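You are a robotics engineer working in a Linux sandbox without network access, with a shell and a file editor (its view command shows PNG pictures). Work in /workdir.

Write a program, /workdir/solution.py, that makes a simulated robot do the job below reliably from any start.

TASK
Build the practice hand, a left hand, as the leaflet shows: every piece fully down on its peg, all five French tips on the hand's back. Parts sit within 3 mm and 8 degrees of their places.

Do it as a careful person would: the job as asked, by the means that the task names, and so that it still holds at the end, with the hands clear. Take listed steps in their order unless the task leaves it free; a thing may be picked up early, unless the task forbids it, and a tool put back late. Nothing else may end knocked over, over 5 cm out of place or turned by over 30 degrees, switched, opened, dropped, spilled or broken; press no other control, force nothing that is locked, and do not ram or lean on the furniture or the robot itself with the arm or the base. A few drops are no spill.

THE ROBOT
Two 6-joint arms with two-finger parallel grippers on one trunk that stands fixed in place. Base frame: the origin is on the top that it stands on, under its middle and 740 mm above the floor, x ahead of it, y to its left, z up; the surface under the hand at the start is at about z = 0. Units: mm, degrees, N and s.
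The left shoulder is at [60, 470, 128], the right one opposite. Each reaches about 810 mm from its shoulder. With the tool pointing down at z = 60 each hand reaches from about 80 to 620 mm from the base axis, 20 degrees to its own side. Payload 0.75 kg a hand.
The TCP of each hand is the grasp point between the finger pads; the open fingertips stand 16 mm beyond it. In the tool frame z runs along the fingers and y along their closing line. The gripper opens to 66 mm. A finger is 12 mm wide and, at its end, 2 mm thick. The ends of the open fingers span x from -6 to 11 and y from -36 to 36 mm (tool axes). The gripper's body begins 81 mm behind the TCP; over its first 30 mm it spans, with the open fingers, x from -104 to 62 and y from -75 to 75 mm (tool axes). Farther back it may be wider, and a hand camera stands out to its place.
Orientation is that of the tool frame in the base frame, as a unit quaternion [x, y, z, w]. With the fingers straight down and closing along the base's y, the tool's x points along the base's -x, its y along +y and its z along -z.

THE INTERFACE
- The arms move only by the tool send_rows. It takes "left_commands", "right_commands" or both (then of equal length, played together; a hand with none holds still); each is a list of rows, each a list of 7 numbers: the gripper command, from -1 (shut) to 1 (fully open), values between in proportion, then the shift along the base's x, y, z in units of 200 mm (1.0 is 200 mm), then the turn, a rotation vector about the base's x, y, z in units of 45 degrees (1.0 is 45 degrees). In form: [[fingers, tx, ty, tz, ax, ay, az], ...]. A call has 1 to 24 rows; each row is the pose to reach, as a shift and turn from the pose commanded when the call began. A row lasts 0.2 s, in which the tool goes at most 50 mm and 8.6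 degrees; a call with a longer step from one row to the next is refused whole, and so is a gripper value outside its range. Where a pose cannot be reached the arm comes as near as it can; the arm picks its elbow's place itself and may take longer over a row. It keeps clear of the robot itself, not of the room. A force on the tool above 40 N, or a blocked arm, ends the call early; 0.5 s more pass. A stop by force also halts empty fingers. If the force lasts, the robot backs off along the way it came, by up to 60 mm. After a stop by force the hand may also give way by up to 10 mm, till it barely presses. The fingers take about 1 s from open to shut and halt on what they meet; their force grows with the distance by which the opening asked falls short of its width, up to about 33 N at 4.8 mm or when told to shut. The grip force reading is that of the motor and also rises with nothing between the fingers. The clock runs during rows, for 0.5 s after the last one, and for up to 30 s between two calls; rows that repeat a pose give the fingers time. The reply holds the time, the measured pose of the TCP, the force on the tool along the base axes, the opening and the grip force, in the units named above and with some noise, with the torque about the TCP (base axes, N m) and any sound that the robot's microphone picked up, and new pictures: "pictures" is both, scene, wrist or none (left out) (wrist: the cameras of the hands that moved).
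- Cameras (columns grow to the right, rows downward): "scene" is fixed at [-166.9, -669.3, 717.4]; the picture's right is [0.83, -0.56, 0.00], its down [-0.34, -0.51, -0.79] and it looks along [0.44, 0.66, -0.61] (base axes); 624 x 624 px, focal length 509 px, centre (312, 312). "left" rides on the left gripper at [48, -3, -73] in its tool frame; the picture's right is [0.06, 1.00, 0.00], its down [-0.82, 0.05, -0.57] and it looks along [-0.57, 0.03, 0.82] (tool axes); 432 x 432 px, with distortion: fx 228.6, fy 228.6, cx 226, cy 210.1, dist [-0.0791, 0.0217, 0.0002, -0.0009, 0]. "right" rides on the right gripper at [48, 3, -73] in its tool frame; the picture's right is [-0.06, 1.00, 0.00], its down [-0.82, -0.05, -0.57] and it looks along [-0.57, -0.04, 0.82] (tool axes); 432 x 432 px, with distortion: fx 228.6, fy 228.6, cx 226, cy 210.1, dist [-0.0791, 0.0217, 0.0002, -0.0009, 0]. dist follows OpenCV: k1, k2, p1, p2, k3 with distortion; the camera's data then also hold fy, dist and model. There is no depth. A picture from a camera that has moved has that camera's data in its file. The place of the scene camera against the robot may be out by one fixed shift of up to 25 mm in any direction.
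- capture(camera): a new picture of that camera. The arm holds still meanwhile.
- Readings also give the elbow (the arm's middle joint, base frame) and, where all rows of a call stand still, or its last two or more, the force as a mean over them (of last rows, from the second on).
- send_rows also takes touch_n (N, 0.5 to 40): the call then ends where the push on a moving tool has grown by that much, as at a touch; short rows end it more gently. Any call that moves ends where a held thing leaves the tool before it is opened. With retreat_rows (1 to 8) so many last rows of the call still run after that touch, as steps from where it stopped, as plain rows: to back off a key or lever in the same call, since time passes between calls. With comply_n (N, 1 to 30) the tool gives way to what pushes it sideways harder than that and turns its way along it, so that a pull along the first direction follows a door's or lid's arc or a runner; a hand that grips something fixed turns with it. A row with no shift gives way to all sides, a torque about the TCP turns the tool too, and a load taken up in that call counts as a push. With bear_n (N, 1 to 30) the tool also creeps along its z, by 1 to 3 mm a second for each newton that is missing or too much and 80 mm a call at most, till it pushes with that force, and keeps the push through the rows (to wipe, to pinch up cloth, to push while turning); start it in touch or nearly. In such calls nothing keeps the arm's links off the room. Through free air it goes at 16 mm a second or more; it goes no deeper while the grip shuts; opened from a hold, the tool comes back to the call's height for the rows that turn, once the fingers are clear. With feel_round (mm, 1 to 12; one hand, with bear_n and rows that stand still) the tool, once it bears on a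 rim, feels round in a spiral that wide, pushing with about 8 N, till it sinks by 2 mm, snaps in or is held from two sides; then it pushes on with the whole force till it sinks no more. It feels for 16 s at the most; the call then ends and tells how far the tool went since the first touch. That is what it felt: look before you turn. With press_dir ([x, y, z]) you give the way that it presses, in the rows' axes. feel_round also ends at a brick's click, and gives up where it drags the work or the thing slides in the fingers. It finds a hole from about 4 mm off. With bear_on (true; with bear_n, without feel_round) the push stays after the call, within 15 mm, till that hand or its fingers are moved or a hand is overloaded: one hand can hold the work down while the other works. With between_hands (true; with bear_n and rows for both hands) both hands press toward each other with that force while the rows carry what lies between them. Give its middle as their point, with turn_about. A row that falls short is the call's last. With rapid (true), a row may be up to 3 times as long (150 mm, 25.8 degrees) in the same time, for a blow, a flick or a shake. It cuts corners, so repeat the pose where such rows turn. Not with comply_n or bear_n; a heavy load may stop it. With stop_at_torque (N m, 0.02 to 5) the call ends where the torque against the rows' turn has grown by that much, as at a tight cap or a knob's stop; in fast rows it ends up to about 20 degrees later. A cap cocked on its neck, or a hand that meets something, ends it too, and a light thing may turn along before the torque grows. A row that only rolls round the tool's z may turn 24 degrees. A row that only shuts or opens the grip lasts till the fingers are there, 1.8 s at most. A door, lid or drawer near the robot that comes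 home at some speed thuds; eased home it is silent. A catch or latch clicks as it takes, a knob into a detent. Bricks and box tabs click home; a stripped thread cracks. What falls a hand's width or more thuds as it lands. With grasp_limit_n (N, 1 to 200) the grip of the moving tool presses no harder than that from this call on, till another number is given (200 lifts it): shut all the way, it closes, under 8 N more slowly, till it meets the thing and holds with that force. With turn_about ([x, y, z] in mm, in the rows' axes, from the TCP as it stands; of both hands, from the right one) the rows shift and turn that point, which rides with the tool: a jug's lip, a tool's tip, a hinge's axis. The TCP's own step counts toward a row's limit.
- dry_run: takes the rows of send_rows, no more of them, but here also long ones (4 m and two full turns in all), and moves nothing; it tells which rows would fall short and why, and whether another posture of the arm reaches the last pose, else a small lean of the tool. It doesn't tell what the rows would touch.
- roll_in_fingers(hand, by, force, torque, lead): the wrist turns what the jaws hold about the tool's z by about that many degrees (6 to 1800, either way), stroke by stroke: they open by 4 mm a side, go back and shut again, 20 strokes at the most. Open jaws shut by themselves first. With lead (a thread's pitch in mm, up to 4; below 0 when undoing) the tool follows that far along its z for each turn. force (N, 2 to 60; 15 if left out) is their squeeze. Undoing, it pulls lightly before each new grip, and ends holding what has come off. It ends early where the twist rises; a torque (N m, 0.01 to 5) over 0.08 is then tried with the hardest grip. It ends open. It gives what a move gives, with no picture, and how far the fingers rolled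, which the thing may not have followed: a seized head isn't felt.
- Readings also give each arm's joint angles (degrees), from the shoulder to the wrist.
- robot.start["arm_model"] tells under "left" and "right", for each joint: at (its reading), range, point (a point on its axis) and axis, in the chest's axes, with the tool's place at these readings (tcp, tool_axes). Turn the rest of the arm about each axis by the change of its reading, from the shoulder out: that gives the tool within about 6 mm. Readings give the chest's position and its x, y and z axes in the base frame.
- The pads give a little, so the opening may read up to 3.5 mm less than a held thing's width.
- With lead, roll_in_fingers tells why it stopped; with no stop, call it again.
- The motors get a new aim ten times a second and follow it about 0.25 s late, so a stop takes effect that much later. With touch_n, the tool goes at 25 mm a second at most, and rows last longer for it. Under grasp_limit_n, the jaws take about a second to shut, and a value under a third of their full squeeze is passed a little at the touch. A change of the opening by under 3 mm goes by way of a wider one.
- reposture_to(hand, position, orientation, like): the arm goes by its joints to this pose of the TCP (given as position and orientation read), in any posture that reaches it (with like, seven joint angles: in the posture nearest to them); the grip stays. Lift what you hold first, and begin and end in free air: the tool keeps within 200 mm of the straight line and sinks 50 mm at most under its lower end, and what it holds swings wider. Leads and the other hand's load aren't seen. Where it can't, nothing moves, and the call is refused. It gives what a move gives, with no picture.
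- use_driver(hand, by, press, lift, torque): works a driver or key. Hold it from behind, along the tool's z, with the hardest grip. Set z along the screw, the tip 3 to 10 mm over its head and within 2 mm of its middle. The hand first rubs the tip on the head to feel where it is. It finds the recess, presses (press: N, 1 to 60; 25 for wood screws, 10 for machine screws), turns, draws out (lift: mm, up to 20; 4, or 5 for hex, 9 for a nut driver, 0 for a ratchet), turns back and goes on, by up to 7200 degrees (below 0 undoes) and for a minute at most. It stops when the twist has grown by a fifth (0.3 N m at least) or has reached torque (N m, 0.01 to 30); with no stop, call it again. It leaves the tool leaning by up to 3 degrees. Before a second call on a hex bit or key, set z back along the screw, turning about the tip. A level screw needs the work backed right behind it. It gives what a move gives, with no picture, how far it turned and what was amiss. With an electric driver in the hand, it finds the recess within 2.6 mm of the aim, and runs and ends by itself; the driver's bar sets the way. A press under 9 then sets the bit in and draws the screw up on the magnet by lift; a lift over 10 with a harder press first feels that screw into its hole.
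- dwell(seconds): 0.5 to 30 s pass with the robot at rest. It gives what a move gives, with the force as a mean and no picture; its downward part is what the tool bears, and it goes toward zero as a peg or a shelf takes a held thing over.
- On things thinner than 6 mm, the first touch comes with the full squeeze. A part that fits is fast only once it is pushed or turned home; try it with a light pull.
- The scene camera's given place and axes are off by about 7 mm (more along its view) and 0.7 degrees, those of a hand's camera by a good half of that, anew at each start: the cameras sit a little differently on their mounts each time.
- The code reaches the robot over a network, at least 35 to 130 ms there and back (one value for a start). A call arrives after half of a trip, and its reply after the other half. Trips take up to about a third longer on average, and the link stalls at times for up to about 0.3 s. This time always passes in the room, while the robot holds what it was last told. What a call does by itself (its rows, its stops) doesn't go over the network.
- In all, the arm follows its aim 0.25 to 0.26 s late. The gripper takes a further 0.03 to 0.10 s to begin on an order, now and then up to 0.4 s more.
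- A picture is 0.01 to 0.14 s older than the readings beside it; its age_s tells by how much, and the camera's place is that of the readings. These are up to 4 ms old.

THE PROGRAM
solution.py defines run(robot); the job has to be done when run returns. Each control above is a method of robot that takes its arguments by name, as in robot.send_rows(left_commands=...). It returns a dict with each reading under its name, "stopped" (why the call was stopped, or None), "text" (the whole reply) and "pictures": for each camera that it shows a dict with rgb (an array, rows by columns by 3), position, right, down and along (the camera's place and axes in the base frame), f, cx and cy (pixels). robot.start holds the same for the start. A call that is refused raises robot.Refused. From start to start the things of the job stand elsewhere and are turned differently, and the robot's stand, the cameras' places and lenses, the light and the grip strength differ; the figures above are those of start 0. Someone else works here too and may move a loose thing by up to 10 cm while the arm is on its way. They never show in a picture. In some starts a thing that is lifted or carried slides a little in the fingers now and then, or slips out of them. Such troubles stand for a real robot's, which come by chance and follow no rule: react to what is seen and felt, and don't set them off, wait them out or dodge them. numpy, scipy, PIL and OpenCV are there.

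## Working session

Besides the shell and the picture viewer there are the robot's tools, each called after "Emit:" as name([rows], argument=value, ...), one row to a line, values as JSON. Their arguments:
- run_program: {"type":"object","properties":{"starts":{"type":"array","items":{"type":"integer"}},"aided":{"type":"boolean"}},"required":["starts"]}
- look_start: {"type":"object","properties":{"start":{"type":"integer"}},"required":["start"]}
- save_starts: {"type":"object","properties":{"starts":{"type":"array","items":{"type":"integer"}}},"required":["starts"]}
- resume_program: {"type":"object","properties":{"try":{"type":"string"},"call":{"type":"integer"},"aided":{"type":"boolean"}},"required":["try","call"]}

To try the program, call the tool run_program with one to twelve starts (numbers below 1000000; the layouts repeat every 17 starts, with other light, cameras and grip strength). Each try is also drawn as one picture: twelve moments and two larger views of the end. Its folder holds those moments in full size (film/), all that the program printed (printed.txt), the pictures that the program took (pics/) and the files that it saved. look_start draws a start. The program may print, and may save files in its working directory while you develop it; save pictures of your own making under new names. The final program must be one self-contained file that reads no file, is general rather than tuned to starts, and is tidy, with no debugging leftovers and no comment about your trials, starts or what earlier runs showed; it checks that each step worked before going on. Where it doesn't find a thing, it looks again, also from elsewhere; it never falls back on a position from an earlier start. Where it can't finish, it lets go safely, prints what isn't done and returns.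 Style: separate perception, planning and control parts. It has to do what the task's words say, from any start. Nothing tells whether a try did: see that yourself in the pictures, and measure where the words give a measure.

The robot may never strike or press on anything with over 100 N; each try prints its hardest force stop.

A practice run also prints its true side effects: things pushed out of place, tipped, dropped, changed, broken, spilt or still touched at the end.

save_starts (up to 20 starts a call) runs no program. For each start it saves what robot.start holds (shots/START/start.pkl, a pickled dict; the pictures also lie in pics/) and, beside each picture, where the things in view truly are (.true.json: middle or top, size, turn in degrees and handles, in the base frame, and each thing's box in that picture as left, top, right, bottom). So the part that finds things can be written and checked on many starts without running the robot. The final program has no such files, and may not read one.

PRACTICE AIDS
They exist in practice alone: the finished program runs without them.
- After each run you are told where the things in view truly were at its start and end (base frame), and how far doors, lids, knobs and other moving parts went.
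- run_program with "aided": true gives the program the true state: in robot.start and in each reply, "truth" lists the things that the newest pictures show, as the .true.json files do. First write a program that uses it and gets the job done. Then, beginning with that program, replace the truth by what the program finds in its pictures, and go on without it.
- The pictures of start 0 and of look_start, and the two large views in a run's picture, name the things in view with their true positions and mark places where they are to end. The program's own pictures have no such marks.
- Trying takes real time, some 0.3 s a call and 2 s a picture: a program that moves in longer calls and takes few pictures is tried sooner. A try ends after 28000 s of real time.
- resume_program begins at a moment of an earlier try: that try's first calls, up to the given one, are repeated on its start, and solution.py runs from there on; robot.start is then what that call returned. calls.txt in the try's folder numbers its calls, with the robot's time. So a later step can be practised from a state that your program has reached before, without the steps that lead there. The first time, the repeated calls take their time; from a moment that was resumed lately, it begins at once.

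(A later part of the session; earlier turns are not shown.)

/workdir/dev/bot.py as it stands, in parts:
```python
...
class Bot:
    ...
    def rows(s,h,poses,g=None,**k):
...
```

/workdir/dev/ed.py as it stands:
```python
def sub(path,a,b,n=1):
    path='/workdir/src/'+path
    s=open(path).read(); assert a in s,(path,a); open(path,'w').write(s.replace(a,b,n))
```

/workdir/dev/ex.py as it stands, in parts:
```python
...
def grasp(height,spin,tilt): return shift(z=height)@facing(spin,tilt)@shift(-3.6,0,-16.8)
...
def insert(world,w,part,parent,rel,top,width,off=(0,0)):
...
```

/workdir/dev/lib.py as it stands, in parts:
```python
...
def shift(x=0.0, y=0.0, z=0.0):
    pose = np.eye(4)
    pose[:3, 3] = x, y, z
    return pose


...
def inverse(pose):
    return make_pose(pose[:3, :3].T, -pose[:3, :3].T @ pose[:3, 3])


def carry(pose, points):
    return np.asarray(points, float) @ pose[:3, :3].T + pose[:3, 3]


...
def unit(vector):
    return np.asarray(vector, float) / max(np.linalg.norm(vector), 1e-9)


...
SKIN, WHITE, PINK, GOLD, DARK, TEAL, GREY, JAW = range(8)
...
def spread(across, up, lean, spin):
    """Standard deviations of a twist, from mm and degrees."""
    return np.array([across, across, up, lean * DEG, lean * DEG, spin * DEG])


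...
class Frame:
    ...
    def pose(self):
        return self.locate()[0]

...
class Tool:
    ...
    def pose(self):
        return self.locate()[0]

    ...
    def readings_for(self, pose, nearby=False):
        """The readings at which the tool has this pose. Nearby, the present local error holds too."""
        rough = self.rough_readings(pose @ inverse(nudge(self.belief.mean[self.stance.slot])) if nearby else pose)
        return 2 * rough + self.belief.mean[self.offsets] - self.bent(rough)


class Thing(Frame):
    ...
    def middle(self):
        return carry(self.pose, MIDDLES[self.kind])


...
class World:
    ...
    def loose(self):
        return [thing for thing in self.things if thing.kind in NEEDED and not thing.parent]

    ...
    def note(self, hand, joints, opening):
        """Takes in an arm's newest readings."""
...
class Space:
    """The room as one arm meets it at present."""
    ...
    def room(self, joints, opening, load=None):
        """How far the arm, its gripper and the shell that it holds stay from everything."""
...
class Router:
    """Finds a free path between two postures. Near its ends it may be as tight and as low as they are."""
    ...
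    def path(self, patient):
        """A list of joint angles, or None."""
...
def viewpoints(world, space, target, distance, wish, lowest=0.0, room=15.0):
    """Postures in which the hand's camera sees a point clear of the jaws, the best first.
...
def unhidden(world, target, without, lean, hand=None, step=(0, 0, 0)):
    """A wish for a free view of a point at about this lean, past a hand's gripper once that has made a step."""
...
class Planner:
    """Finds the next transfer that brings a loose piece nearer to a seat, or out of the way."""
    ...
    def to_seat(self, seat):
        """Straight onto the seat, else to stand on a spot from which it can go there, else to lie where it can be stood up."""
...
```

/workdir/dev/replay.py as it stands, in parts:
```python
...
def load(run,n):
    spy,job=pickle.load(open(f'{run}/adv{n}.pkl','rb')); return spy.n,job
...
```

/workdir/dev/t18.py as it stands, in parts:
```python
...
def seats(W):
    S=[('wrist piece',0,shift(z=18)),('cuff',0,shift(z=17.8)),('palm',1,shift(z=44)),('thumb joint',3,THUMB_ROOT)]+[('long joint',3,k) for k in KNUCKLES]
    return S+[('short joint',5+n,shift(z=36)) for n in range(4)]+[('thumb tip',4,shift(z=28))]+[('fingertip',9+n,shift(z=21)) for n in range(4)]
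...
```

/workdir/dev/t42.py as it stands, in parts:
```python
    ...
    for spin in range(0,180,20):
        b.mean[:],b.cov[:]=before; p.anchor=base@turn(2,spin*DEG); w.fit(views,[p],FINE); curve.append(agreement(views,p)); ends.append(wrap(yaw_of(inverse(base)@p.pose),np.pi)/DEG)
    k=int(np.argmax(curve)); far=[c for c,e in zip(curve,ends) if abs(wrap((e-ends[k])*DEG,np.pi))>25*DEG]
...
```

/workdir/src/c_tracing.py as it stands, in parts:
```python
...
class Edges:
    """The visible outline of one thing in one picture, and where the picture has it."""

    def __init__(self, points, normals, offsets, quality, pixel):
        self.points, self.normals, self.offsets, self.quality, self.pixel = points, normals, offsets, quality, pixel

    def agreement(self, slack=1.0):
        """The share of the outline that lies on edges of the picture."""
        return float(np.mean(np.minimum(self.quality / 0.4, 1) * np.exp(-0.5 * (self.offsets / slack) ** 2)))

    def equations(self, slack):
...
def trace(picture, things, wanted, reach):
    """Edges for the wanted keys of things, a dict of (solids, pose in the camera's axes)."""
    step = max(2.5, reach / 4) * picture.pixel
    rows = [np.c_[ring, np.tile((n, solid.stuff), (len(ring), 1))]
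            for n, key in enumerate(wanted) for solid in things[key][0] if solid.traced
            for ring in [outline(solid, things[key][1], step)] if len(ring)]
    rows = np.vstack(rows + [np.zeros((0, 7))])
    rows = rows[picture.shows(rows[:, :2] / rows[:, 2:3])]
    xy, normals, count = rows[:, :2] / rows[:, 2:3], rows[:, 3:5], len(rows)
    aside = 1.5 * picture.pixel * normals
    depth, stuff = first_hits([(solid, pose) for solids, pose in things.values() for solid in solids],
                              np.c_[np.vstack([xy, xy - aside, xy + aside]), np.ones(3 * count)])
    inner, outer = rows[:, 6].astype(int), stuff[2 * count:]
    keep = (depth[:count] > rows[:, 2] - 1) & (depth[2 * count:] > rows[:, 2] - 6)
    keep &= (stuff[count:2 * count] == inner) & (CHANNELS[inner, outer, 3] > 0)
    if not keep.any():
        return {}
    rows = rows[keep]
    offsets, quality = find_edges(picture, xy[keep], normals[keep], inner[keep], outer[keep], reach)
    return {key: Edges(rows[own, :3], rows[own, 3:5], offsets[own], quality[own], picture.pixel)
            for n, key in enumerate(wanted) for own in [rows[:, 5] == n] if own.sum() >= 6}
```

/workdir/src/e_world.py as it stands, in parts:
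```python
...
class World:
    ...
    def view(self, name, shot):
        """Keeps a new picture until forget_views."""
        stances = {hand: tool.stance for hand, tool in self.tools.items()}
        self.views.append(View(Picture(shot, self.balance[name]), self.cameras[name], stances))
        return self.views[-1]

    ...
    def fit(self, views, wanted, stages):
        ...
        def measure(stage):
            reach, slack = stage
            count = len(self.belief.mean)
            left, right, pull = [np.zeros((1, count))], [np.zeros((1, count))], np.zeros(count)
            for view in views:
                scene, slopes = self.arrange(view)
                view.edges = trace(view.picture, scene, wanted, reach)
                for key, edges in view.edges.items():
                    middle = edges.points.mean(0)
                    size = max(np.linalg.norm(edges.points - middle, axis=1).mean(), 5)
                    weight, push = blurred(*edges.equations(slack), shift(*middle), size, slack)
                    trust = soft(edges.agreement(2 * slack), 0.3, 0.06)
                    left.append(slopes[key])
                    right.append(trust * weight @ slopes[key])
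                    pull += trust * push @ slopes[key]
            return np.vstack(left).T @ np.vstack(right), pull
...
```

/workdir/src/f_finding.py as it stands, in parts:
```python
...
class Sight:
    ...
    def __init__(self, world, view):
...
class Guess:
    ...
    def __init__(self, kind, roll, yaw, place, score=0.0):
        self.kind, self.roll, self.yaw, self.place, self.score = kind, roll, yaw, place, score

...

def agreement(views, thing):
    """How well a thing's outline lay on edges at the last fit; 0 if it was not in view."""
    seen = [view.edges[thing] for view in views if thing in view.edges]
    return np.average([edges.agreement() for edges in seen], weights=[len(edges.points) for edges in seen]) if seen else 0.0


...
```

```bash
cd /workdir && cat dev/ed.py dev/mk.sh && python - <<'E'
import sys; sys.path.insert(0,'dev')
from ed import sub
sub('src/c_tracing.py','''    def __init__(self, points, normals, offsets, quality, pixel):
        self.points, self.normals, self.offsets, self.quality, self.pixel = points, normals, offsets, quality, pixel

    def agreement(self, slack=1.0):
        """The share of the outline that lies on edges of the picture."""
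        return float(np.mean(np.minimum(self.quality / 0.4, 1) * np.exp(-0.5 * (self.offsets / slack) ** 2)))
''','''    def __init__(self, rows, offsets, quality, pixel):
        self.points, self.normals, self.stuffs = rows[:, :3], rows[:, 3:5], rows[:, 6]
        self.offsets, self.quality, self.pixel = offsets, quality, pixel

    def hits(self, slack=1.0):
        """For each point, how well it lies on an edge of the picture."""
        return np.minimum(self.quality / 0.4, 1) * np.exp(-0.5 * (self.offsets / slack) ** 2)
''')
sub('src/c_tracing.py','Edges(rows[own, :3], rows[own, 3:5], offsets[own], quality[own], picture.pixel)','Edges(rows[own], offsets[own], quality[own], picture.pixel)')
sub('src/e_world.py','edges.agreement(2 * slack)','edges.hits(2 * slack).mean()')
sub('src/f_finding.py','''def agreement(views, thing):
    """How well a thing's outline lay on edges at the last fit; 0 if it was not in view."""
    seen = [view.edges[thing] for view in views if thing in view.edges]
    return np.average([edges.agreement() for edges in seen], weights=[len(edges.points) for edges in seen]) if seen else 0.0
''','''def agreement(views, thing, stress=1):
    """How well a thing's outline lay on edges at the last fit; 0 if it was not in view. Pegs and nails may be stressed."""
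    seen = [view.edges[thing] for view in views if thing in view.edges]
    if not seen:
        return 0.0
    return np.average(np.hstack([edges.hits() for edges in seen]),
                      weights=np.where(np.hstack([edges.stuffs for edges in seen]) == SKIN, 1, stress))
''')
E
bash dev/mk.sh; cd dev; sed -i 's/curve.append(agreement(views,p))/curve.append(agreement(views,p,1000))/' t42.py
export OMP_NUM_THREADS=1; (timeout 570 python t42.py '027_start[12]*' > /tmp/a1.txt 2>&1 &) ; timeout 570 python t42.py '027_start[3-9]*' > /tmp/a2.txt 2>&1; sleep 5; cat /tmp/a1.txt /tmp/a2.txt | wc -l; cat /tmp/a1.txt /tmp/a2.txt | grep -v none | awk '$3=="BAD" || $5=="table" || $7>12 || $7<-12 || $9<0.1' | head -70
```

```text
def sub(path,a,b,n=1):
    path='/workdir/src/'+path
    s=open(path).read(); assert a in s,(path,a); open(path,'w').write(s.replace(a,b,n))
#!/bin/bash
# concatenates the source parts
cd /workdir; cat src/[a-y]_*.py > dev/lib.py
10
Traceback (most recent call last):
  File "/workdir/dev/t42.py", line 21, in <module>
    b.mean[:],b.cov[:]=before; p.anchor=base@turn(2,spin*DEG); w.fit(views,[p],FINE); curve.append(agreement(views,p,1000)); ends.append(wrap(yaw_of(inverse(base)@p.pose),np.pi)/DEG)
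                                                                                                   ~~~~~~~~~^^^^^^^^^^^^^^
TypeError: agreement() takes 2 positional arguments but 3 were given
Traceback (most recent call last):
  File "/workdir/dev/t42.py", line 21, in <module>
    b.mean[:],b.cov[:]=before; p.anchor=base@turn(2,spin*DEG); w.fit(views,[p],FINE); curve.append(agreement(views,p,1000)); ends.append(wrap(yaw_of(inverse(base)@p.pose),np.pi)/DEG)
                                                                                                   ~~~~~~~~~^^^^^^^^^^^^^^
TypeError: agreement() takes 2 positional arguments but 3 were givenTraceback (most recent call last):
  File "<stdin>", line 3, in <module>
  File "/workdir/dev/ed.py", line 3, in sub
    s=open(path).read(); assert a in s,(path,a); open(path,'w').write(s.replace(a,b,n))
      ~~~~^^^^^^
FileNotFoundError: [Errno 2] No such file or directory: '/workdir/src/src/c_tracing.py'
```

```bash
cd /workdir && cp -r src /workdir/src_027 && python - <<'E'
import sys; sys.path.insert(0,'dev')
from ed import sub
sub('c_tracing.py','''    def __init__(self, points, normals, offsets, quality, pixel):
        self.points, self.normals, self.offsets, self.quality, self.pixel = points, normals, offsets, quality, pixel

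    def agreement(self, slack=1.0):
        """The share of the outline that lies on edges of the picture."""
        return float(np.mean(np.minimum(self.quality / 0.4, 1) * np.exp(-0.5 * (self.offsets / slack) ** 2)))
''','''    def __init__(self, rows, offsets, quality, pixel):
        self.points, self.normals, self.stuffs = rows[:, :3], rows[:, 3:5], rows[:, 6]
        self.offsets, self.quality, self.pixel = offsets, quality, pixel

    def hits(self, slack=1.0):
        """For each point, how well it lies on an edge of the picture."""
        return np.minimum(self.quality / 0.4, 1) * np.exp(-0.5 * (self.offsets / slack) ** 2)
''')
sub('c_tracing.py','Edges(rows[own, :3], rows[own, 3:5], offsets[own], quality[own], picture.pixel)','Edges(rows[own], offsets[own], quality[own], picture.pixel)')
sub('e_world.py','edges.agreement(2 * slack)','edges.hits(2 * slack).mean()')
sub('f_finding.py','''def agreement(views, thing):
    """How well a thing's outline lay on edges at the last fit; 0 if it was not in view."""
    seen = [view.edges[thing] for view in views if thing in view.edges]
    return np.average([edges.agreement() for edges in seen], weights=[len(edges.points) for edges in seen]) if seen else 0.0
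''','''def agreement(views, thing, stress=1):
    """How well a thing's outline lay on edges at the last fit; 0 if it was not in view. Pegs and nails may be stressed."""
    seen = [view.edges[thing] for view in views if thing in view.edges]
    if not seen:
        return 0.0
    return np.average(np.hstack([edges.hits() for edges in seen]),
                      weights=np.where(np.hstack([edges.stuffs for edges in seen]) == SKIN, 1, stress))
''')
E
bash dev/mk.sh; cd dev
export OMP_NUM_THREADS=1; (timeout 570 python t42.py '027_start[12]*' > /tmp/a1.txt 2>&1 &) ; timeout 570 python t42.py '027_start[3-9]*' > /tmp/a2.txt 2>&1; sleep 5; cat /tmp/a1.txt /tmp/a2.txt | wc -l; cat /tmp/a1.txt /tmp/a2.txt | grep -v none | awk '$3=="BAD" || $5=="table" || $7>12 || $7<-12 || $9<0.1' | head -70
```

```text
98
027_start18 5 BAD long  board best  -44 margin 0.23 50 44 39 42 43 48 65 73 54
027_start18 7 ok long  board best  -13 margin 0.19 70 67 51 26 30 31 39 49 71
027_start18 10 ok short table best   -1 margin 0.26 65 49 30 39 35 31 39 37 56
027_start19 10 ? long  table best  -22 margin 0.03 49 42 20 13 22 49 51 53 53
027_start19 16 ok short table best   -4 margin 0.16 62 42 28 10 36 44 40 46 59
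027_start22 29 ok short table best   14 margin 0.29 64 75 57 42 39 46 41 42 45
027_start24 5 ok long  table best   -0 margin 0.31 89 78 52 34 19 28 47 59 70
027_start24 11 ? short table best  -38 margin 0.16 53 41 29 44 48 48 64 69 67
027_start29 5 ok long  table best   -5 margin 0.18 68 62 37 39 33 52 53 48 70
027_start29 8 ok long  table best    0 margin 0.35 76 74 45 24 24 29 41 41 68
027_start29 11 BAD short table best  -76 margin 0.26 49 45 45 53 69 83 77 56 54
027_start29 13 ok short table best    0 margin 0.29 75 59 44 33 25 34 44 45 68
027_start31 6 ok long  table best  -20 margin 0.20 39 24 29 30 34 30 35 47 56
027_start31 11 ok short board best  -61 margin 0.24 51 47 32 37 44 72 75 58 48
027_start32 12 ok short table best    6 margin 0.36 78 80 44 44 35 20 28 41 69
027_start34 9 ok long  table best    0 margin 0.24 66 64 22 17 25 32 42 39 66
027_start34 13 ok short table best   -2 margin 0.44 76 69 41 23 18 22 30 34 78
027_start51 9 ok long  table best    1 margin 0.21 65 65 35 26 33 40 41 44 63
027_start51 14 ok short table best   14 margin 0.09 71 71 59 49 47 39 28 33 62
/027_start6 8 ok long  board best   17 margin 0.12 63 69 56 45 35 27 30 36 57
/027_start6 13 ok long  table best    5 margin 0.30 69 73 55 43 41 43 34 44 58
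/027_start6 16 BAD short board best  -77 margin 0.03 38 40 23 27 48 56 49 49 53
/027_start9 17 BAD long  board best   -0 margin 0.18 76 69 57 57 47 36 48 57 75
/027_start9 22 BAD short table best    6 margin 0.34 78 79 44 38 35 42 42 45 72
```

```bash
cd /workdir && grep -n "STATE\|MOVE\|no way\|short" runs/027_start22/full.txt | sed -n 1,30p | cut -c1-110 | grep -v "None"; cat src/g_space.py
```

```text
1:[0] STATE 1 96 50
3:[1] MOVE wrist piece wrist piece [ 273. -128.   30.] True right 0.2 seat
74:[11] STATE 2 184 100
76:[12] MOVE cuff cuff [  52. -242.   10.] True right 1.0 seat
136:[23] STATE 3 248 140
146:[24] STATE 4 262 145
151:[25] MOVE palm palm [ 388. -285.   15.] False right 5.7 False
154:[26] STATE 5 288 153
157:[27] STATE 6 311 161
163:[28] STATE 7 324 166
169:[29] STATE 8 337 171
175:[30] STATE 9 349 176
177:[31] STATE 10 362 181
183:[32] STATE 11 374 186
185:[33] STATE 12 386 191
191:[34] STATE 13 398 196
206:[36] STATE 14 425 206
207:[37] STATE 15 439 211
213:[38] STATE 16 451 216
219:[39] STATE 17 463 221
221:[40] MOVE palm palm [ 341. -297.   52.] True right 0.5 seat
266:[48] STATE 18 568 270
268:[49] MOVE palm palm [  -2. -163.   45.] True right 1.4 seat
320:[59] STATE 19 632 311
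322:[60] MOVE thumb joint thumb joint [184. 134.  23.] True right 0.7 seat
377:[70] STATE 20 720 360
379:[71] MOVE little finger's long joint long joint [261. 124.  26.] True left 0.3 seat
430:[81] STATE 21 792 403
432:[82] MOVE ring finger's long joint long joint [163. 261.  27.] True left 0.8 seat
483:[92] STATE 22 878 450
# ================================================================================= planning: space

JOINT_RANGE = np.array([(-170, 170), (-100, 66), (20, 173), (-170, 170), (14, 122), (-170, 170)]) * DEG
WALLS = np.array([375.0, 595.0])
CRUISE = 65.0
DICE = np.random.default_rng(0)
LEVERS = np.array([500, 450, 400, 170, 200, 110])
GRIPPER_BODY = [Solid(box((-35, 29), (-77, 77), (-116, -80))), Solid(box((0, 63), (-25, 25), (-125, -79))),
                Solid(np.vstack([box((-106, 0), (-28, 28), (-135, -88)), box((-60, 0), (-28, 28), (-80,))])),
                Solid(box((-45, 45), (-42, 42), (-235, -110)))]


def facing(yaw, tilt):
    """Fingers down, then swung by the tilt toward the yaw's direction; the camera is on the low side."""
    return turn(2, yaw) @ turn(1, np.pi - tilt)


def in_range(joints, limits=JOINT_RANGE):
    return np.all((limits[:, 0] < joints) & (joints < limits[:, 1]), -1)


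def rod(start, end, radius):
    """Balls (x, y, z, radius) along a line."""
    count = int(np.linalg.norm(np.subtract(end, start)) / (0.5 * radius)) + 2
    return np.c_[np.linspace(start, end, count), np.full(count, radius)]


class Shell:
    """Convex solids at poses, joined for quick distances."""

    def __init__(self, placed):
        planes = [solid.planes @ inverse(pose) for solid, pose in placed]
        self.planes, self.starts = np.float32(np.vstack(planes)), np.cumsum([0] + [len(group) for group in planes[:-1]])
        self.points = np.vstack([carry(pose, solid.points) for solid, pose in placed])
        self.middle = (self.points.min(0) + self.points.max(0)) / 2
        self.radius = np.linalg.norm(self.points - self.middle, axis=1).max()

    def distance(self, pose, balls, cap=60.0):
        local = (balls[:, :3] - pose[:3, 3]) @ pose[:3, :3]
        near = np.linalg.norm(local - self.middle, axis=1) - balls[:, 3] < self.radius + cap
        if not near.any():
            return cap
        heights = self.planes[:, :3] @ np.float32(local[near].T) + self.planes[:, 3:]
        return min(float((np.maximum.reduceat(heights, self.starts).min(0) - balls[near, 3]).min()), cap)


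BODY_SHELL = Shell([(solid, np.eye(4)) for solid in GRIPPER_BODY])
BODY_CLOUD = skin_points(GRIPPER_BODY, 25)


@functools.lru_cache(64)
def jaw_shell(opening):
    return Shell([(solid, shift(y=side * opening / 2)) for side, solids in JAWS.items() for solid in solids])


def arm_balls(hand, joints):
    frames = joint_frames(hand, joints)
    shoulder, elbow, wrist = (frames[n][:3, 3] for n in (1, 2, 4))
    crook = carry(frames[1], (0, 0, UPPER_ARM[2]))
    return np.vstack([rod(shoulder, crook, 38), rod(crook, elbow, 50), rod(elbow, wrist, 42)])


def fixture_balls(board, leaflet):
    """The mast, the arms' feet, the board's studs and the leaflet, which leans behind the board."""
    ring = oval(1, 1, 0, power=2, count=16)
    balls = [np.c_[ring * 30 + (0, 0, z), np.full(16, 14)] for z in (8, 24, 40)]
    balls += [rod((0, 0, 50), (-5, 0, 100), 36), rod((-5, 0, 100), (-170, 0, 470), 28)]
    for hand in HANDS:
        foot = SHOULDER[hand] * (1, 1, 0)
        balls += [np.c_[oval(a, a, z, power=2, count=32) + foot, np.full(32, 15)] for a, z in ((97, 5), (57, 25), (57, 46), (57, 67))]
        balls += [rod(foot + (0, 0, 100), foot + (0, 0, 125), 62), rod(foot + (-70, 0, 20), foot + (-170, 0, 20), 65)]
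    sheet = carry(leaflet @ SHEET, box((7,), np.linspace(-203, 203, 28), np.linspace(0, 298, 21)))
    balls += [rod(*carry(leaflet @ SHEET, box((4,), (y,), (0, 300))), 9) for y in (-209, 209)]
    studs = np.array(STUDS)
    return np.vstack(balls + [np.c_[sheet, np.full(len(sheet), 12)], np.c_[carry(board, studs[:, :3]), studs[:, 3]]])


class Space:
    """The room as one arm meets it at present."""
    BODY_MARGIN, ARM_MARGIN = 3.0, 8.0

    def __init__(self, world, hand, without=(), parked=False, coming=()):
        """Parked: the other arm will have gone out of the way. Coming: seats that count as filled."""
        self.hand, self.tool, self.board, self.setbacks = hand, world.tools[hand], world.board.pose, world.setbacks[hand]
        present = self.tool.stance.joints
        self.limits = np.c_[np.minimum(JOINT_RANGE[:, 0], present - DEG), np.maximum(JOINT_RANGE[:, 1], present + DEG)]
        leaflets = [self.board @ shift(175, y) for y in (-90, 90)] if world.leaflet is None else [world.leaflet]
        balls = [fixture_balls(self.board, leaflet) for leaflet in leaflets] + [world.clutter]
        things = [thing for thing in world.things if thing.kind != "board" and thing not in without and thing.parent is not self.tool]
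        for thing in [*things, *coming]:
            cloud = CLOUDS[thing.kind]
            balls.append(np.c_[carry(thing.pose, cloud), np.full(len(cloud), 0.5)])
        for other in world.tools.values():
            if other is not self.tool and not parked:
                grip = carry(other.pose, np.vstack([BODY_CLOUD, jaw_shell(round(other.stance.opening)).points]))
                balls += [np.c_[grip, np.full(len(grip), 25)], arm_balls(other.hand, other.stance.joints) + (0, 0, 0, 15)]
        self.balls = np.vstack(balls)
        far = np.linalg.norm(self.balls[:, :2] - SHOULDER[hand][:2], axis=1) > 260
        self.tall = thinned(self.balls[far & (self.balls[:, 2] > 50)], 18)

    def floor(self, points):
        return floor_under(self.board, points, 4)

    def walls(self, points):
        return (WALLS - carry(inverse(self.board), points)[:, :2]).min(1)

    def shell_room(self, shell, pose):
        points = carry(pose, shell.points)
        return min(shell.distance(pose, self.balls), (points[:, 2] - self.floor(points)).min(), self.walls(points).min())

    def room(self, joints, opening, load=None):
        """How far the arm, its gripper and the shell that it holds stay from everything."""
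        if not in_range(joints, self.limits):
            return -100.0
        pose, arm = self.tool.pose_at(joints), arm_balls(self.hand, joints)
        gaps = [self.shell_room(jaw_shell(round(opening)), pose), self.shell_room(BODY_SHELL, pose) - self.BODY_MARGIN,
                (cdist(arm[:, :3], self.tall[:, :3]) - arm[:, 3:] - self.tall[:, 3]).min() - self.ARM_MARGIN,
                (self.walls(arm[:, :3]) - arm[:, 3]).min()]
        return min(gaps + ([self.shell_room(load, pose)] if load else []))

    def sweep(self, start, end, step=14.0):
        """Joint angles along the straight line in joint space."""
        count = int(np.ceil(abs(end - start) @ LEVERS / step * 0.6)) + 1
        return np.linspace(start, end, count + 1)[1:]

    def paced(self, start, path, opening, load):
        """Cuts a path into steps, which are the shorter the tighter the way is."""
        steps = []
        for a, b in zip([start] + path, path):
            fine = np.vstack([a, self.sweep(a, b, 7)])
            rooms = np.array([self.room(joints, opening, load) for joints in fine])
            tips = np.array([self.tool.pose_at(joints)[:3, 3] for joints in fine])
            lengths = np.maximum(np.linalg.norm(np.diff(tips, axis=0), axis=1), 110 * abs(np.diff(fine, axis=0)).max(1))
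            rows = np.r_[0, np.cumsum(lengths / np.clip(1.2 * np.minimum(rooms[1:], rooms[:-1]), 7, 34) + 1e-9)]
            shares = np.interp(np.linspace(0, rows[-1], int(rows[-1]) + 2)[1:], rows, np.linspace(0, 1, len(fine)))
            steps += [a + share * (b - a) for share in shares] + [b] * int(rooms[-1] < 30)
        return steps


class Router:
    """Finds a free path between two postures. Near its ends it may be as tight and as low as they are."""

    def __init__(self, space, start, end, opening, load):
        self.space, self.tool, self.opening, self.load = space, space.tool, opening, load
        self.start, self.end, self.known, self.margin, self.widening = tuple(start), tuple(end), {}, 0.0, 0.0
        self.ends = [(self.tool.pose_at(joints), space.room(joints, opening, load)) for joints in (start, end)]
        self.underside = np.vstack([shell.points for shell in (jaw_shell(round(opening)), BODY_SHELL, load) if shell])

    def height(self, pose):
        return (self.underside @ pose[2, :3]).min() + pose[2, 3]

    def free(self, a, b):
        if (a, b) not in self.known:
            path = self.space.sweep(np.array(a), np.array(b))
            self.known[a, b] = all(map(self.roomy, itertools.chain(path[::-8], path)))
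        return self.known[a, b]

    def roomy(self, joints):
        pose = self.tool.pose_at(joints)
        ways = [(pose[:3, 3] - at[:3, 3], at, room) for at, room in self.ends]
        lowest = min([CRUISE] + [self.height(at) - 3 + 2 * self.widening * np.hypot(*way[:2]) for way, at, _ in ways])
        need = min([self.margin] + [max(room, room * (1 - far / 30) if room < 0 else 0) - 1.5 + self.widening * far
                                    for way, _, room in ways for far in [np.linalg.norm(way)]])
        return self.height(pose) > lowest and self.space.room(joints, self.opening, self.load) > need

    def plain_ways(self):
        """Straight, over the middle, or up from either end."""
        yield []
        for rise in (40, 90, 160):
            yield [self.tool.readings_for(shift(z=rise) @ self.tool.pose_at(np.add(self.start, self.end) / 2))]
        exits = (*itertools.product((30, 70, 130), (0, 40)), (10, 80), (80, 80))
        outs, ins = ([self.tool.readings_for(shift(z=rise) @ pose @ shift(z=-back)) for rise, back in exits] for pose, _ in self.ends)
        yield from ([via] for via in outs + ins)
        yield from ([a, b] for a, b in itertools.product(outs, ins))

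    def grown_way(self, tries):
        """Grows a tree of free steps from each end till the two see each other."""
        trees = [{self.start: [self.start]}, {self.end: [self.end]}]
        for n in range(tries):
            own, other = trees[n % 2], trees[1 - n % 2]
            base = list(own)[int(len(own) * DICE.random() ** 0.5)]
            node = tuple(base + (DICE.normal(size=6) - (0, 0.5, 0, 0, 0, 0)) * DICE.uniform(8, 70) / LEVERS)
            if self.free(base, node):
                own[node] = own[base] + [node]
                nearest = min(other, key=lambda joints: np.linalg.norm(np.subtract(joints, node) * LEVERS))
                if self.free(node, nearest):
                    return self.shortened((own[node] + other[nearest][::-1])[::-1 if n % 2 else 1])
        return None

    def shortened(self, stops):
        if len(stops) == 1:
            return []
        far = next((n for n in range(len(stops) - 1, 1, -1) if self.free(stops[0], stops[n])), 1)
        return [np.array(stops[far])] + self.shortened(stops[far:])

    def path(self, patient):
        """A list of joint angles, or None."""
        if self.ends[1][1] < -5:
            return None
        for tries in (0, 700)[:1 + patient]:
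            for self.margin, self.widening in ((22, 0.15), (14, 0.07), (10, 0.03)):
                self.known = {}
                for vias in filter(lambda vias: all(map(in_range, vias)), () if tries else self.plain_ways()):
                    stops = [self.start, *map(tuple, vias), self.end]
                    if all(map(self.free, stops, stops[1:])):
                        return [np.array(stop) for stop in stops[1:]]
                path = self.grown_way(tries)
                if path:
                    return path
        return None
```

```bash
cd /workdir/dev && cat > d_.py <<'E'
from replay import *
run='/workdir/runs/027_start22'
c,job=load(run,17); w=job.world
print([(p.kind,p.middle.round().tolist()) for p in w.loose() if p.middle[1]<-100])
for h in HANDS: print(h,(w.tools[h].stance.joints/DEG).round(),w.tools[h].pose[:3,3].round())
c,job=load(run,18); w=job.world
for h in HANDS: print(h,(w.tools[h].stance.joints/DEG).round(),w.tools[h].pose[:3,3].round())
E
python d_.py; sed -n 221,266p ../runs/027_start22/full.txt | grep -v INCH | tail -22 | cut -c1-150;  grep -n INCH ../runs/027_start22/full.txt | awk -F: '$1>240 && $1<256' | cut -c1-80; cat ../src/i_grasps.py | sed -n 60,230p
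```

```text
[('thumb tip', [174.0, -236.0, 22.0]), ('short joint', [174.0, -160.0, 20.0]), ('fingertip', [174.0, -102.0, 19.0]), ('palm', [342.0, -297.0, 52.0])]
left [ 13. -26. 103.  -0. 103.  14.] [261. 422. 297.]
right [ 38.  28.  64. -10. 115. 157.] [ 393. -247.  183.]
left [ 13. -26. 103.   0. 103.  13.] [258. 422. 294.]
right [ 70. -18. 104.  -8.  51.  15.] [ 215. -105.  304.]
[44]     hold -0.5 0.2 0.4 0.2 -0.4 0.2
[44]       held 0.82
[45]     askew 0.1 -2.1 0.3 45.6 0.4 1.0 -0.4
[45]     askew 0.1 -2.1 0.3 45.6 0.4 1.0 -0.4
[45]       -2.13 0.30 15.6
[45]       -0.19 0.49 1.1
[46]       seen 0.82
[46]     seen  0.6 -0.1 31.1 -0.1 -0.0 0.1 0.00
[46]     refit 0.00
[46]     refit 0.00
[46]     TROUBLE the wrist piece is not seen in its place [267.  -7. 164.]
[46]       held 0.82
[47]     askew 4.2 -2.3 -6.9 26.1 -2.6 1.2 -3.1
[47]     askew 4.2 -2.3 -6.8 26.2 -2.6 1.2 -3.1
[47]       sink to 8
[47]       -0.11 -2.12 4.9
[47]       0.03 -1.48 0.7
[47]     TOUCH stopped in row 2 (right hand): the force on the tool changed by as much as was asked; the commanded pose now lies on the row's line, as
[47]     down -0.3 -1.1 0.7 -0.4 0.5 -0.8
[48] REVIEW 4 0.79 0.70
[48] TWIST 0 -1
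[48] STATE 18 568 270
247:[45] INCH right 0 66.076 36.477 45.039 -0.596 101.056 -23.053 1.0 1.0 -1.0 -
            for tilt in np.array([-35, -20, -5, 8, 20, 32, 45]) * DEG]


def lying_grasps(kind, pose):
    """Grasps with level jaws: from the piece's top end, to stand it up, and from above, to carry it elsewhere.

    The palm is wider than the jaws open. It is held by a peg, best by the thumb's, which is nearest to its weight.
    """
    costs = {36: 0.3, 44: 0, 52: 0.1, 60: 0.4, 75: 0.3, 90: 0, 105: 0.3, 120: 0.6, 135: 1}
    places = [(shift(z=GRIP_HEIGHT[kind]), 45, costs)]
    if kind == "palm":
        places = [(seat @ shift(z=z), 9, {tilt: costs.get(tilt, 0.2) + 3 * (seat is not THUMB_ROOT) for tilt in tilts})
                  for seat in (*KNUCKLES, THUMB_ROOT) for z, tilts in ((5 + 1.2 * (seat is THUMB_ROOT), (36, 44, 52, 60)), (9.5, (80, 90, 100)))]
    grasps = []
    for place, span, tilts in places:
        up = (pose @ place)[2, :3]
        spin, rise = np.arctan2(-up[1], -up[0]), np.arcsin(up[2])
        for tilt, cost in tilts.items():
            grasps += [Grasp(kind, place, spin, tilt * DEG - rise, cost, span),
                       Grasp(kind, place, spin + np.pi, rise - tilt * DEG, cost, span)]
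    return grasps


def grasps_for(kind, pose):
    return [grasp for grasp in (standing_grasps(kind) if stands(pose) else lying_grasps(kind, pose)) if grasp.openings]


def alike(poses, pose):
    """Which of the poses are much the same as another."""
    relative = inverse(pose) @ poses
    return (np.linalg.norm(relative[:, :3, 3], axis=1) < 20) & (np.trace(relative, axis1=1, axis2=2) > 2 + 2 * np.cos(20 * DEG))


class Station:
    """A pose at which a piece is taken up or put down, with the way straight up from it."""

    def __init__(self, pose, rise=25.0, seat=False):
        self.pose, self.seat = pose, seat
        self.above = pose @ shift(z=rise) if seat else shift(z=rise) @ pose
        self.known = {}

    def strains(self, space, grasps):
        """How hard the arm finds each grasp here, and harder where it has failed before; inf where it cannot reach."""
        if (space, *grasps) not in self.known:
            poses = np.array([grasp.pose for grasp in grasps])
            joints = space.tool.rough_readings(np.array([self.pose @ poses, self.pose @ poses @ shift(z=-BACK), self.above @ poses]))
            good = in_range(joints).all(0) & (np.ptp(joints, axis=0).max(-1) < 60 * DEG)
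            unsteady = (5 if self.seat else 2) * np.maximum(0, 55 * DEG - joints[0, :, 4])
            failed = sum(1.5 * alike(self.pose @ poses, pose) for pose in space.setbacks)
            self.known[(space, *grasps)] = np.where(good, strain(joints).max(0) + unsteady + failed, np.inf)
        return self.known[(space, *grasps)]

    def opening(self, space, grasp):
        """The widest opening of the jaws that leaves room here, and how much; or None."""
        if (space.hand, grasp) not in self.known:
            self.known[space.hand, grasp] = None
            at, back, above = (space.tool.readings_for(pose) for pose in (
                self.pose @ grasp.pose, self.pose @ grasp.pose @ shift(z=-BACK), self.above @ grasp.pose))
            rooms = {opening: min(space.room(joints, opening) for joints in (at, (at + back) / 2, back)) for opening in grasp.openings}
            opening = max(rooms, key=lambda width: min(rooms[width], (width - grasp.width) / 2))
            if rooms[opening] > 1.5 and min(space.room(above, grasp.width, grasp.load), space.room((at + above) / 2, grasp.width)) > 1:
                self.known[space.hand, grasp] = opening, min(rooms[opening], (opening - grasp.width) / 2)
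        return self.known[space.hand, grasp]


class Transfer:
    """One arm takes a piece from one station to another."""

    def __init__(self, hand, grasp, start, end, openings, cost):
        self.hand, self.grasp, self.start, self.end, self.openings, self.cost = hand, grasp, start, end, openings, cost

    def undone(self):
        return Transfer(self.hand, self.grasp, self.end, self.start, self.openings[::-1], self.cost)


class Planner:
    """Finds the next transfer that brings a loose piece nearer to a seat, or out of the way."""

    def __init__(self, world, piece, coming=()):
        """Coming: seats that count as filled."""
        self.world, self.piece, self.kind, self.start = world, piece, piece.kind, Station(piece.pose)
        self.spaces = {hand: Space(world, hand, [piece], True, coming) for hand in HANDS}
        self.upright = grasps_for(piece.kind, np.eye(4))

    def transfer(self, start, ends, grasps):
        """The best transfer from a station to one of some others, or None."""
        options = []
        for hand in HANDS:
            first = start.strains(self.spaces[hand], grasps) + [grasp.cost for grasp in grasps]
            for end in ends if np.isfinite(first).any() else ():
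                costs = first + end.strains(self.spaces[hand], grasps)
                options += [(costs[n], hand, grasps[n], end) for n in np.flatnonzero(np.isfinite(costs))]
        best = None
        for cost, hand, grasp, end in sorted(options, key=lambda option: option[0]):
            if best and cost > best.cost:
                break
            taking = start.opening(self.spaces[hand], grasp)
            leaving = taking and end.opening(self.spaces[hand], grasp)
            if leaving:
                cost += sum(0.3 * max(0, 6 - room) for _, room in (taking, leaving))
                if not best or cost < best.cost:
                    best = Transfer(hand, grasp, start, end, (taking[0], leaving[0]), cost)
        return best

    def spots(self):
        """Free, flat places: between the arms and in front of each."""
        space, radius = self.spaces["right"], np.abs(CLOUDS[self.kind][:, :2]).max()
        foot = np.abs(CLOUDS[self.kind][CLOUDS[self.kind][:, 2] < 2, :2]).max()
        grid = box(np.arange(-250, 140, 10), np.arange(-320, 321, 10), (0,))
        edge = abs((abs(grid[:, :2]) - np.array(BOARD_SIZE) / 2).max(1))
        studs = cdist(grid[:, :2], np.array(STUDS)[:, :2]).min(1)
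        grid = carry(space.board, grid[(edge > foot + 12) & (studs > foot + 14)])
        balls = thinned(space.balls[(space.balls[:, 2] < 120) & (space.balls[:, 2] + space.balls[:, 3] > 14)], 8)
        room = (cdist(grid[:, :2], balls[:, :2]) - balls[:, 3]).min(1) - radius
        grid[:, 2] = space.floor(grid)
        for ideal in ((210, 0), (260, 190), (260, -190), (170, 80), (170, -80)):
            score = np.linalg.norm(grid[:, :2] - ideal, axis=1) - 2.5 * np.minimum(room, 55) + 1000 * (room < 16)
            yield grid[score.argmin()]

    def stopovers(self, pose):
        """For each free spot, the stations that are this pose turned about the vertical."""
        cloud = CLOUDS[self.kind] @ pose[:3, :3].T
        centred = make_pose(pose[:3, :3], -np.r_[cloud[:, :2].mean(0), cloud[:, 2].min()])
        return [[Station(shift(*spot) @ turn(2, yaw) @ centred) for yaw in np.arange(0, 360, 20) * DEG] for spot in self.spots()]

    def rough(self, start, ends, grasps):
        """The cost of the best transfer if nothing were in the way."""
        costs = [grasp.cost for grasp in grasps]
        return min((start.strains(space, grasps) + [end.strains(space, grasps) for end in ends] + costs).min()
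                   for space in self.spaces.values())

    def by_way_of(self, grasps, spots, onward_grasps, ends):
        """The cost and the first of the best two transfers that lead to one of the ends."""
        best = (np.inf, None)
        for stations in spots if onward_grasps else ():
            bounds = [self.rough(self.start, [station], grasps) + self.rough(station, ends, onward_grasps) for station in stations]
            for n in np.argsort(bounds)[:6]:
                first = bounds[n] < best[0] - 0.3 and self.transfer(self.start, [stations[n]], grasps)
                second = first and self.transfer(stations[n], ends, onward_grasps)
                if second and first.cost + second.cost < best[0]:
                    best = first.cost + second.cost, first
        return best

    def to_seat(self, seat):
        """Straight onto the seat, else to stand on a spot from which it can go there, else to lie where it can be stood up."""
        turns, grasps = (0, np.pi) if self.kind in EITHER_WAY else (0,), grasps_for(self.kind, self.start.pose)
        seats = [Station(seat.pose @ turn(2, angle), seat.rise, seat=True) for angle in turns]
        if not grasps:
            return None
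        upright = self.stopovers(np.eye(4))
        if stands(self.start.pose):
            direct = self.transfer(self.start, seats, grasps)
            if direct and direct.cost < 3:
                return direct
            cost, first = self.by_way_of(grasps, upright, grasps, seats)
            return direct if direct and direct.cost < cost + 1 else first or self.transfer(self.start, sum(upright, []), grasps)
        upending = [grasp for grasp in grasps if grasp.pose[2, 2] < -0.4]
        first = upending and self.by_way_of(upending, upright, self.upright, seats)[1]
        if upending and not (first and first.cost < 4):
            first = self.transfer(self.start, sum(upright, []), upending)
        if first and first.cost < 4:
            return first
        cost, carried = self.by_way_of(grasps, self.stopovers(self.start.pose), upending, sum(upright, [])[::2])
        return first if first and first.cost < cost + 1 else carried

    def can_take(self):
        """Whether there is an easy grasp."""
        grasps = grasps_for(self.kind, self.start.pose)
        transfer = grasps and self.transfer(self.start, [self.start], grasps)
        return bool(transfer) and transfer.cost < 4
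```

```bash
cd /workdir/dev && grep -c "gate.*False" ../runs/027*/full.txt | tr '\n' ' '; cat > d_.py <<'E'
from replay import *
run='/workdir/runs/027_start22'
c,job=load(run,17); w=job.world
p=[p for p in w.loose() if p.kind=='palm'][0]; seat=job.seats[2]
q=np.array([66.076,36.477,45.039,-0.596,101.056,-23.053])*DEG
w.note('right',q,25); t=w.tools['right']
tr=Planner(w,p).to_seat(seat); print(tr.hand, (t.readings_for(tr.end.pose@tr.grasp.pose)/DEG).round())
p.put(t,inverse(t.pose)@tr.end.pose@shift(z=45),spread(1,1,1,1))
mouth=carry(seat.pose,(0,0,22)); sp=Space(w,'left')
across = unit(np.cross(mouth - w.cameras['right'].pose[:3, 3], (0, 0, 1)))
clear = unhidden(w, mouth, [p, seat.parent], 70 * DEG, 'right', mouth - p.pose[:3, 3])
wish=lambda way: clear(way) + 4 * max(0, 0.6 - abs(way @ across))
for d in (190,240,300):
    ps=list(itertools.islice(viewpoints(w,sp,mouth,d,wish,60,25),6))
    print(d,[((j/DEG).round().tolist(),Router(sp,w.tools['left'].stance.joints,j,66,None).path(False) is not None) for j in ps])
print(sp.room(w.tools['left'].stance.joints,66))
E
python d_.py
```

```text
../runs/027_start18/full.txt:0 ../runs/027_start19/full.txt:0 ../runs/027_start22/full.txt:1 ../runs/027_start24/full.txt:1 ../runs/027_start29/full.txt:1 ../runs/027_start3/full.txt:1 ../runs/027_start31/full.txt:1 ../runs/027_start32/full.txt:0 ../runs/027_start34/full.txt:2 ../runs/027_start51/full.txt:1 ../runs/027_start6/full.txt:0 ../runs/027_start9/full.txt:0 right [ 66.  36.  55.  -1.  92. -23.]
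190 []
240 [([99.0, -5.0, 132.0, -90.0, 48.0, 122.0], False)]
300 [([28.0, 14.0, 88.0, 53.0, 82.0, -100.0], True), ([30.0, -7.0, 115.0, 57.0, 61.0, -92.0], True), ([22.0, -3.0, 126.0, 74.0, 65.0, -117.0], True)]
33.06601564468053
```

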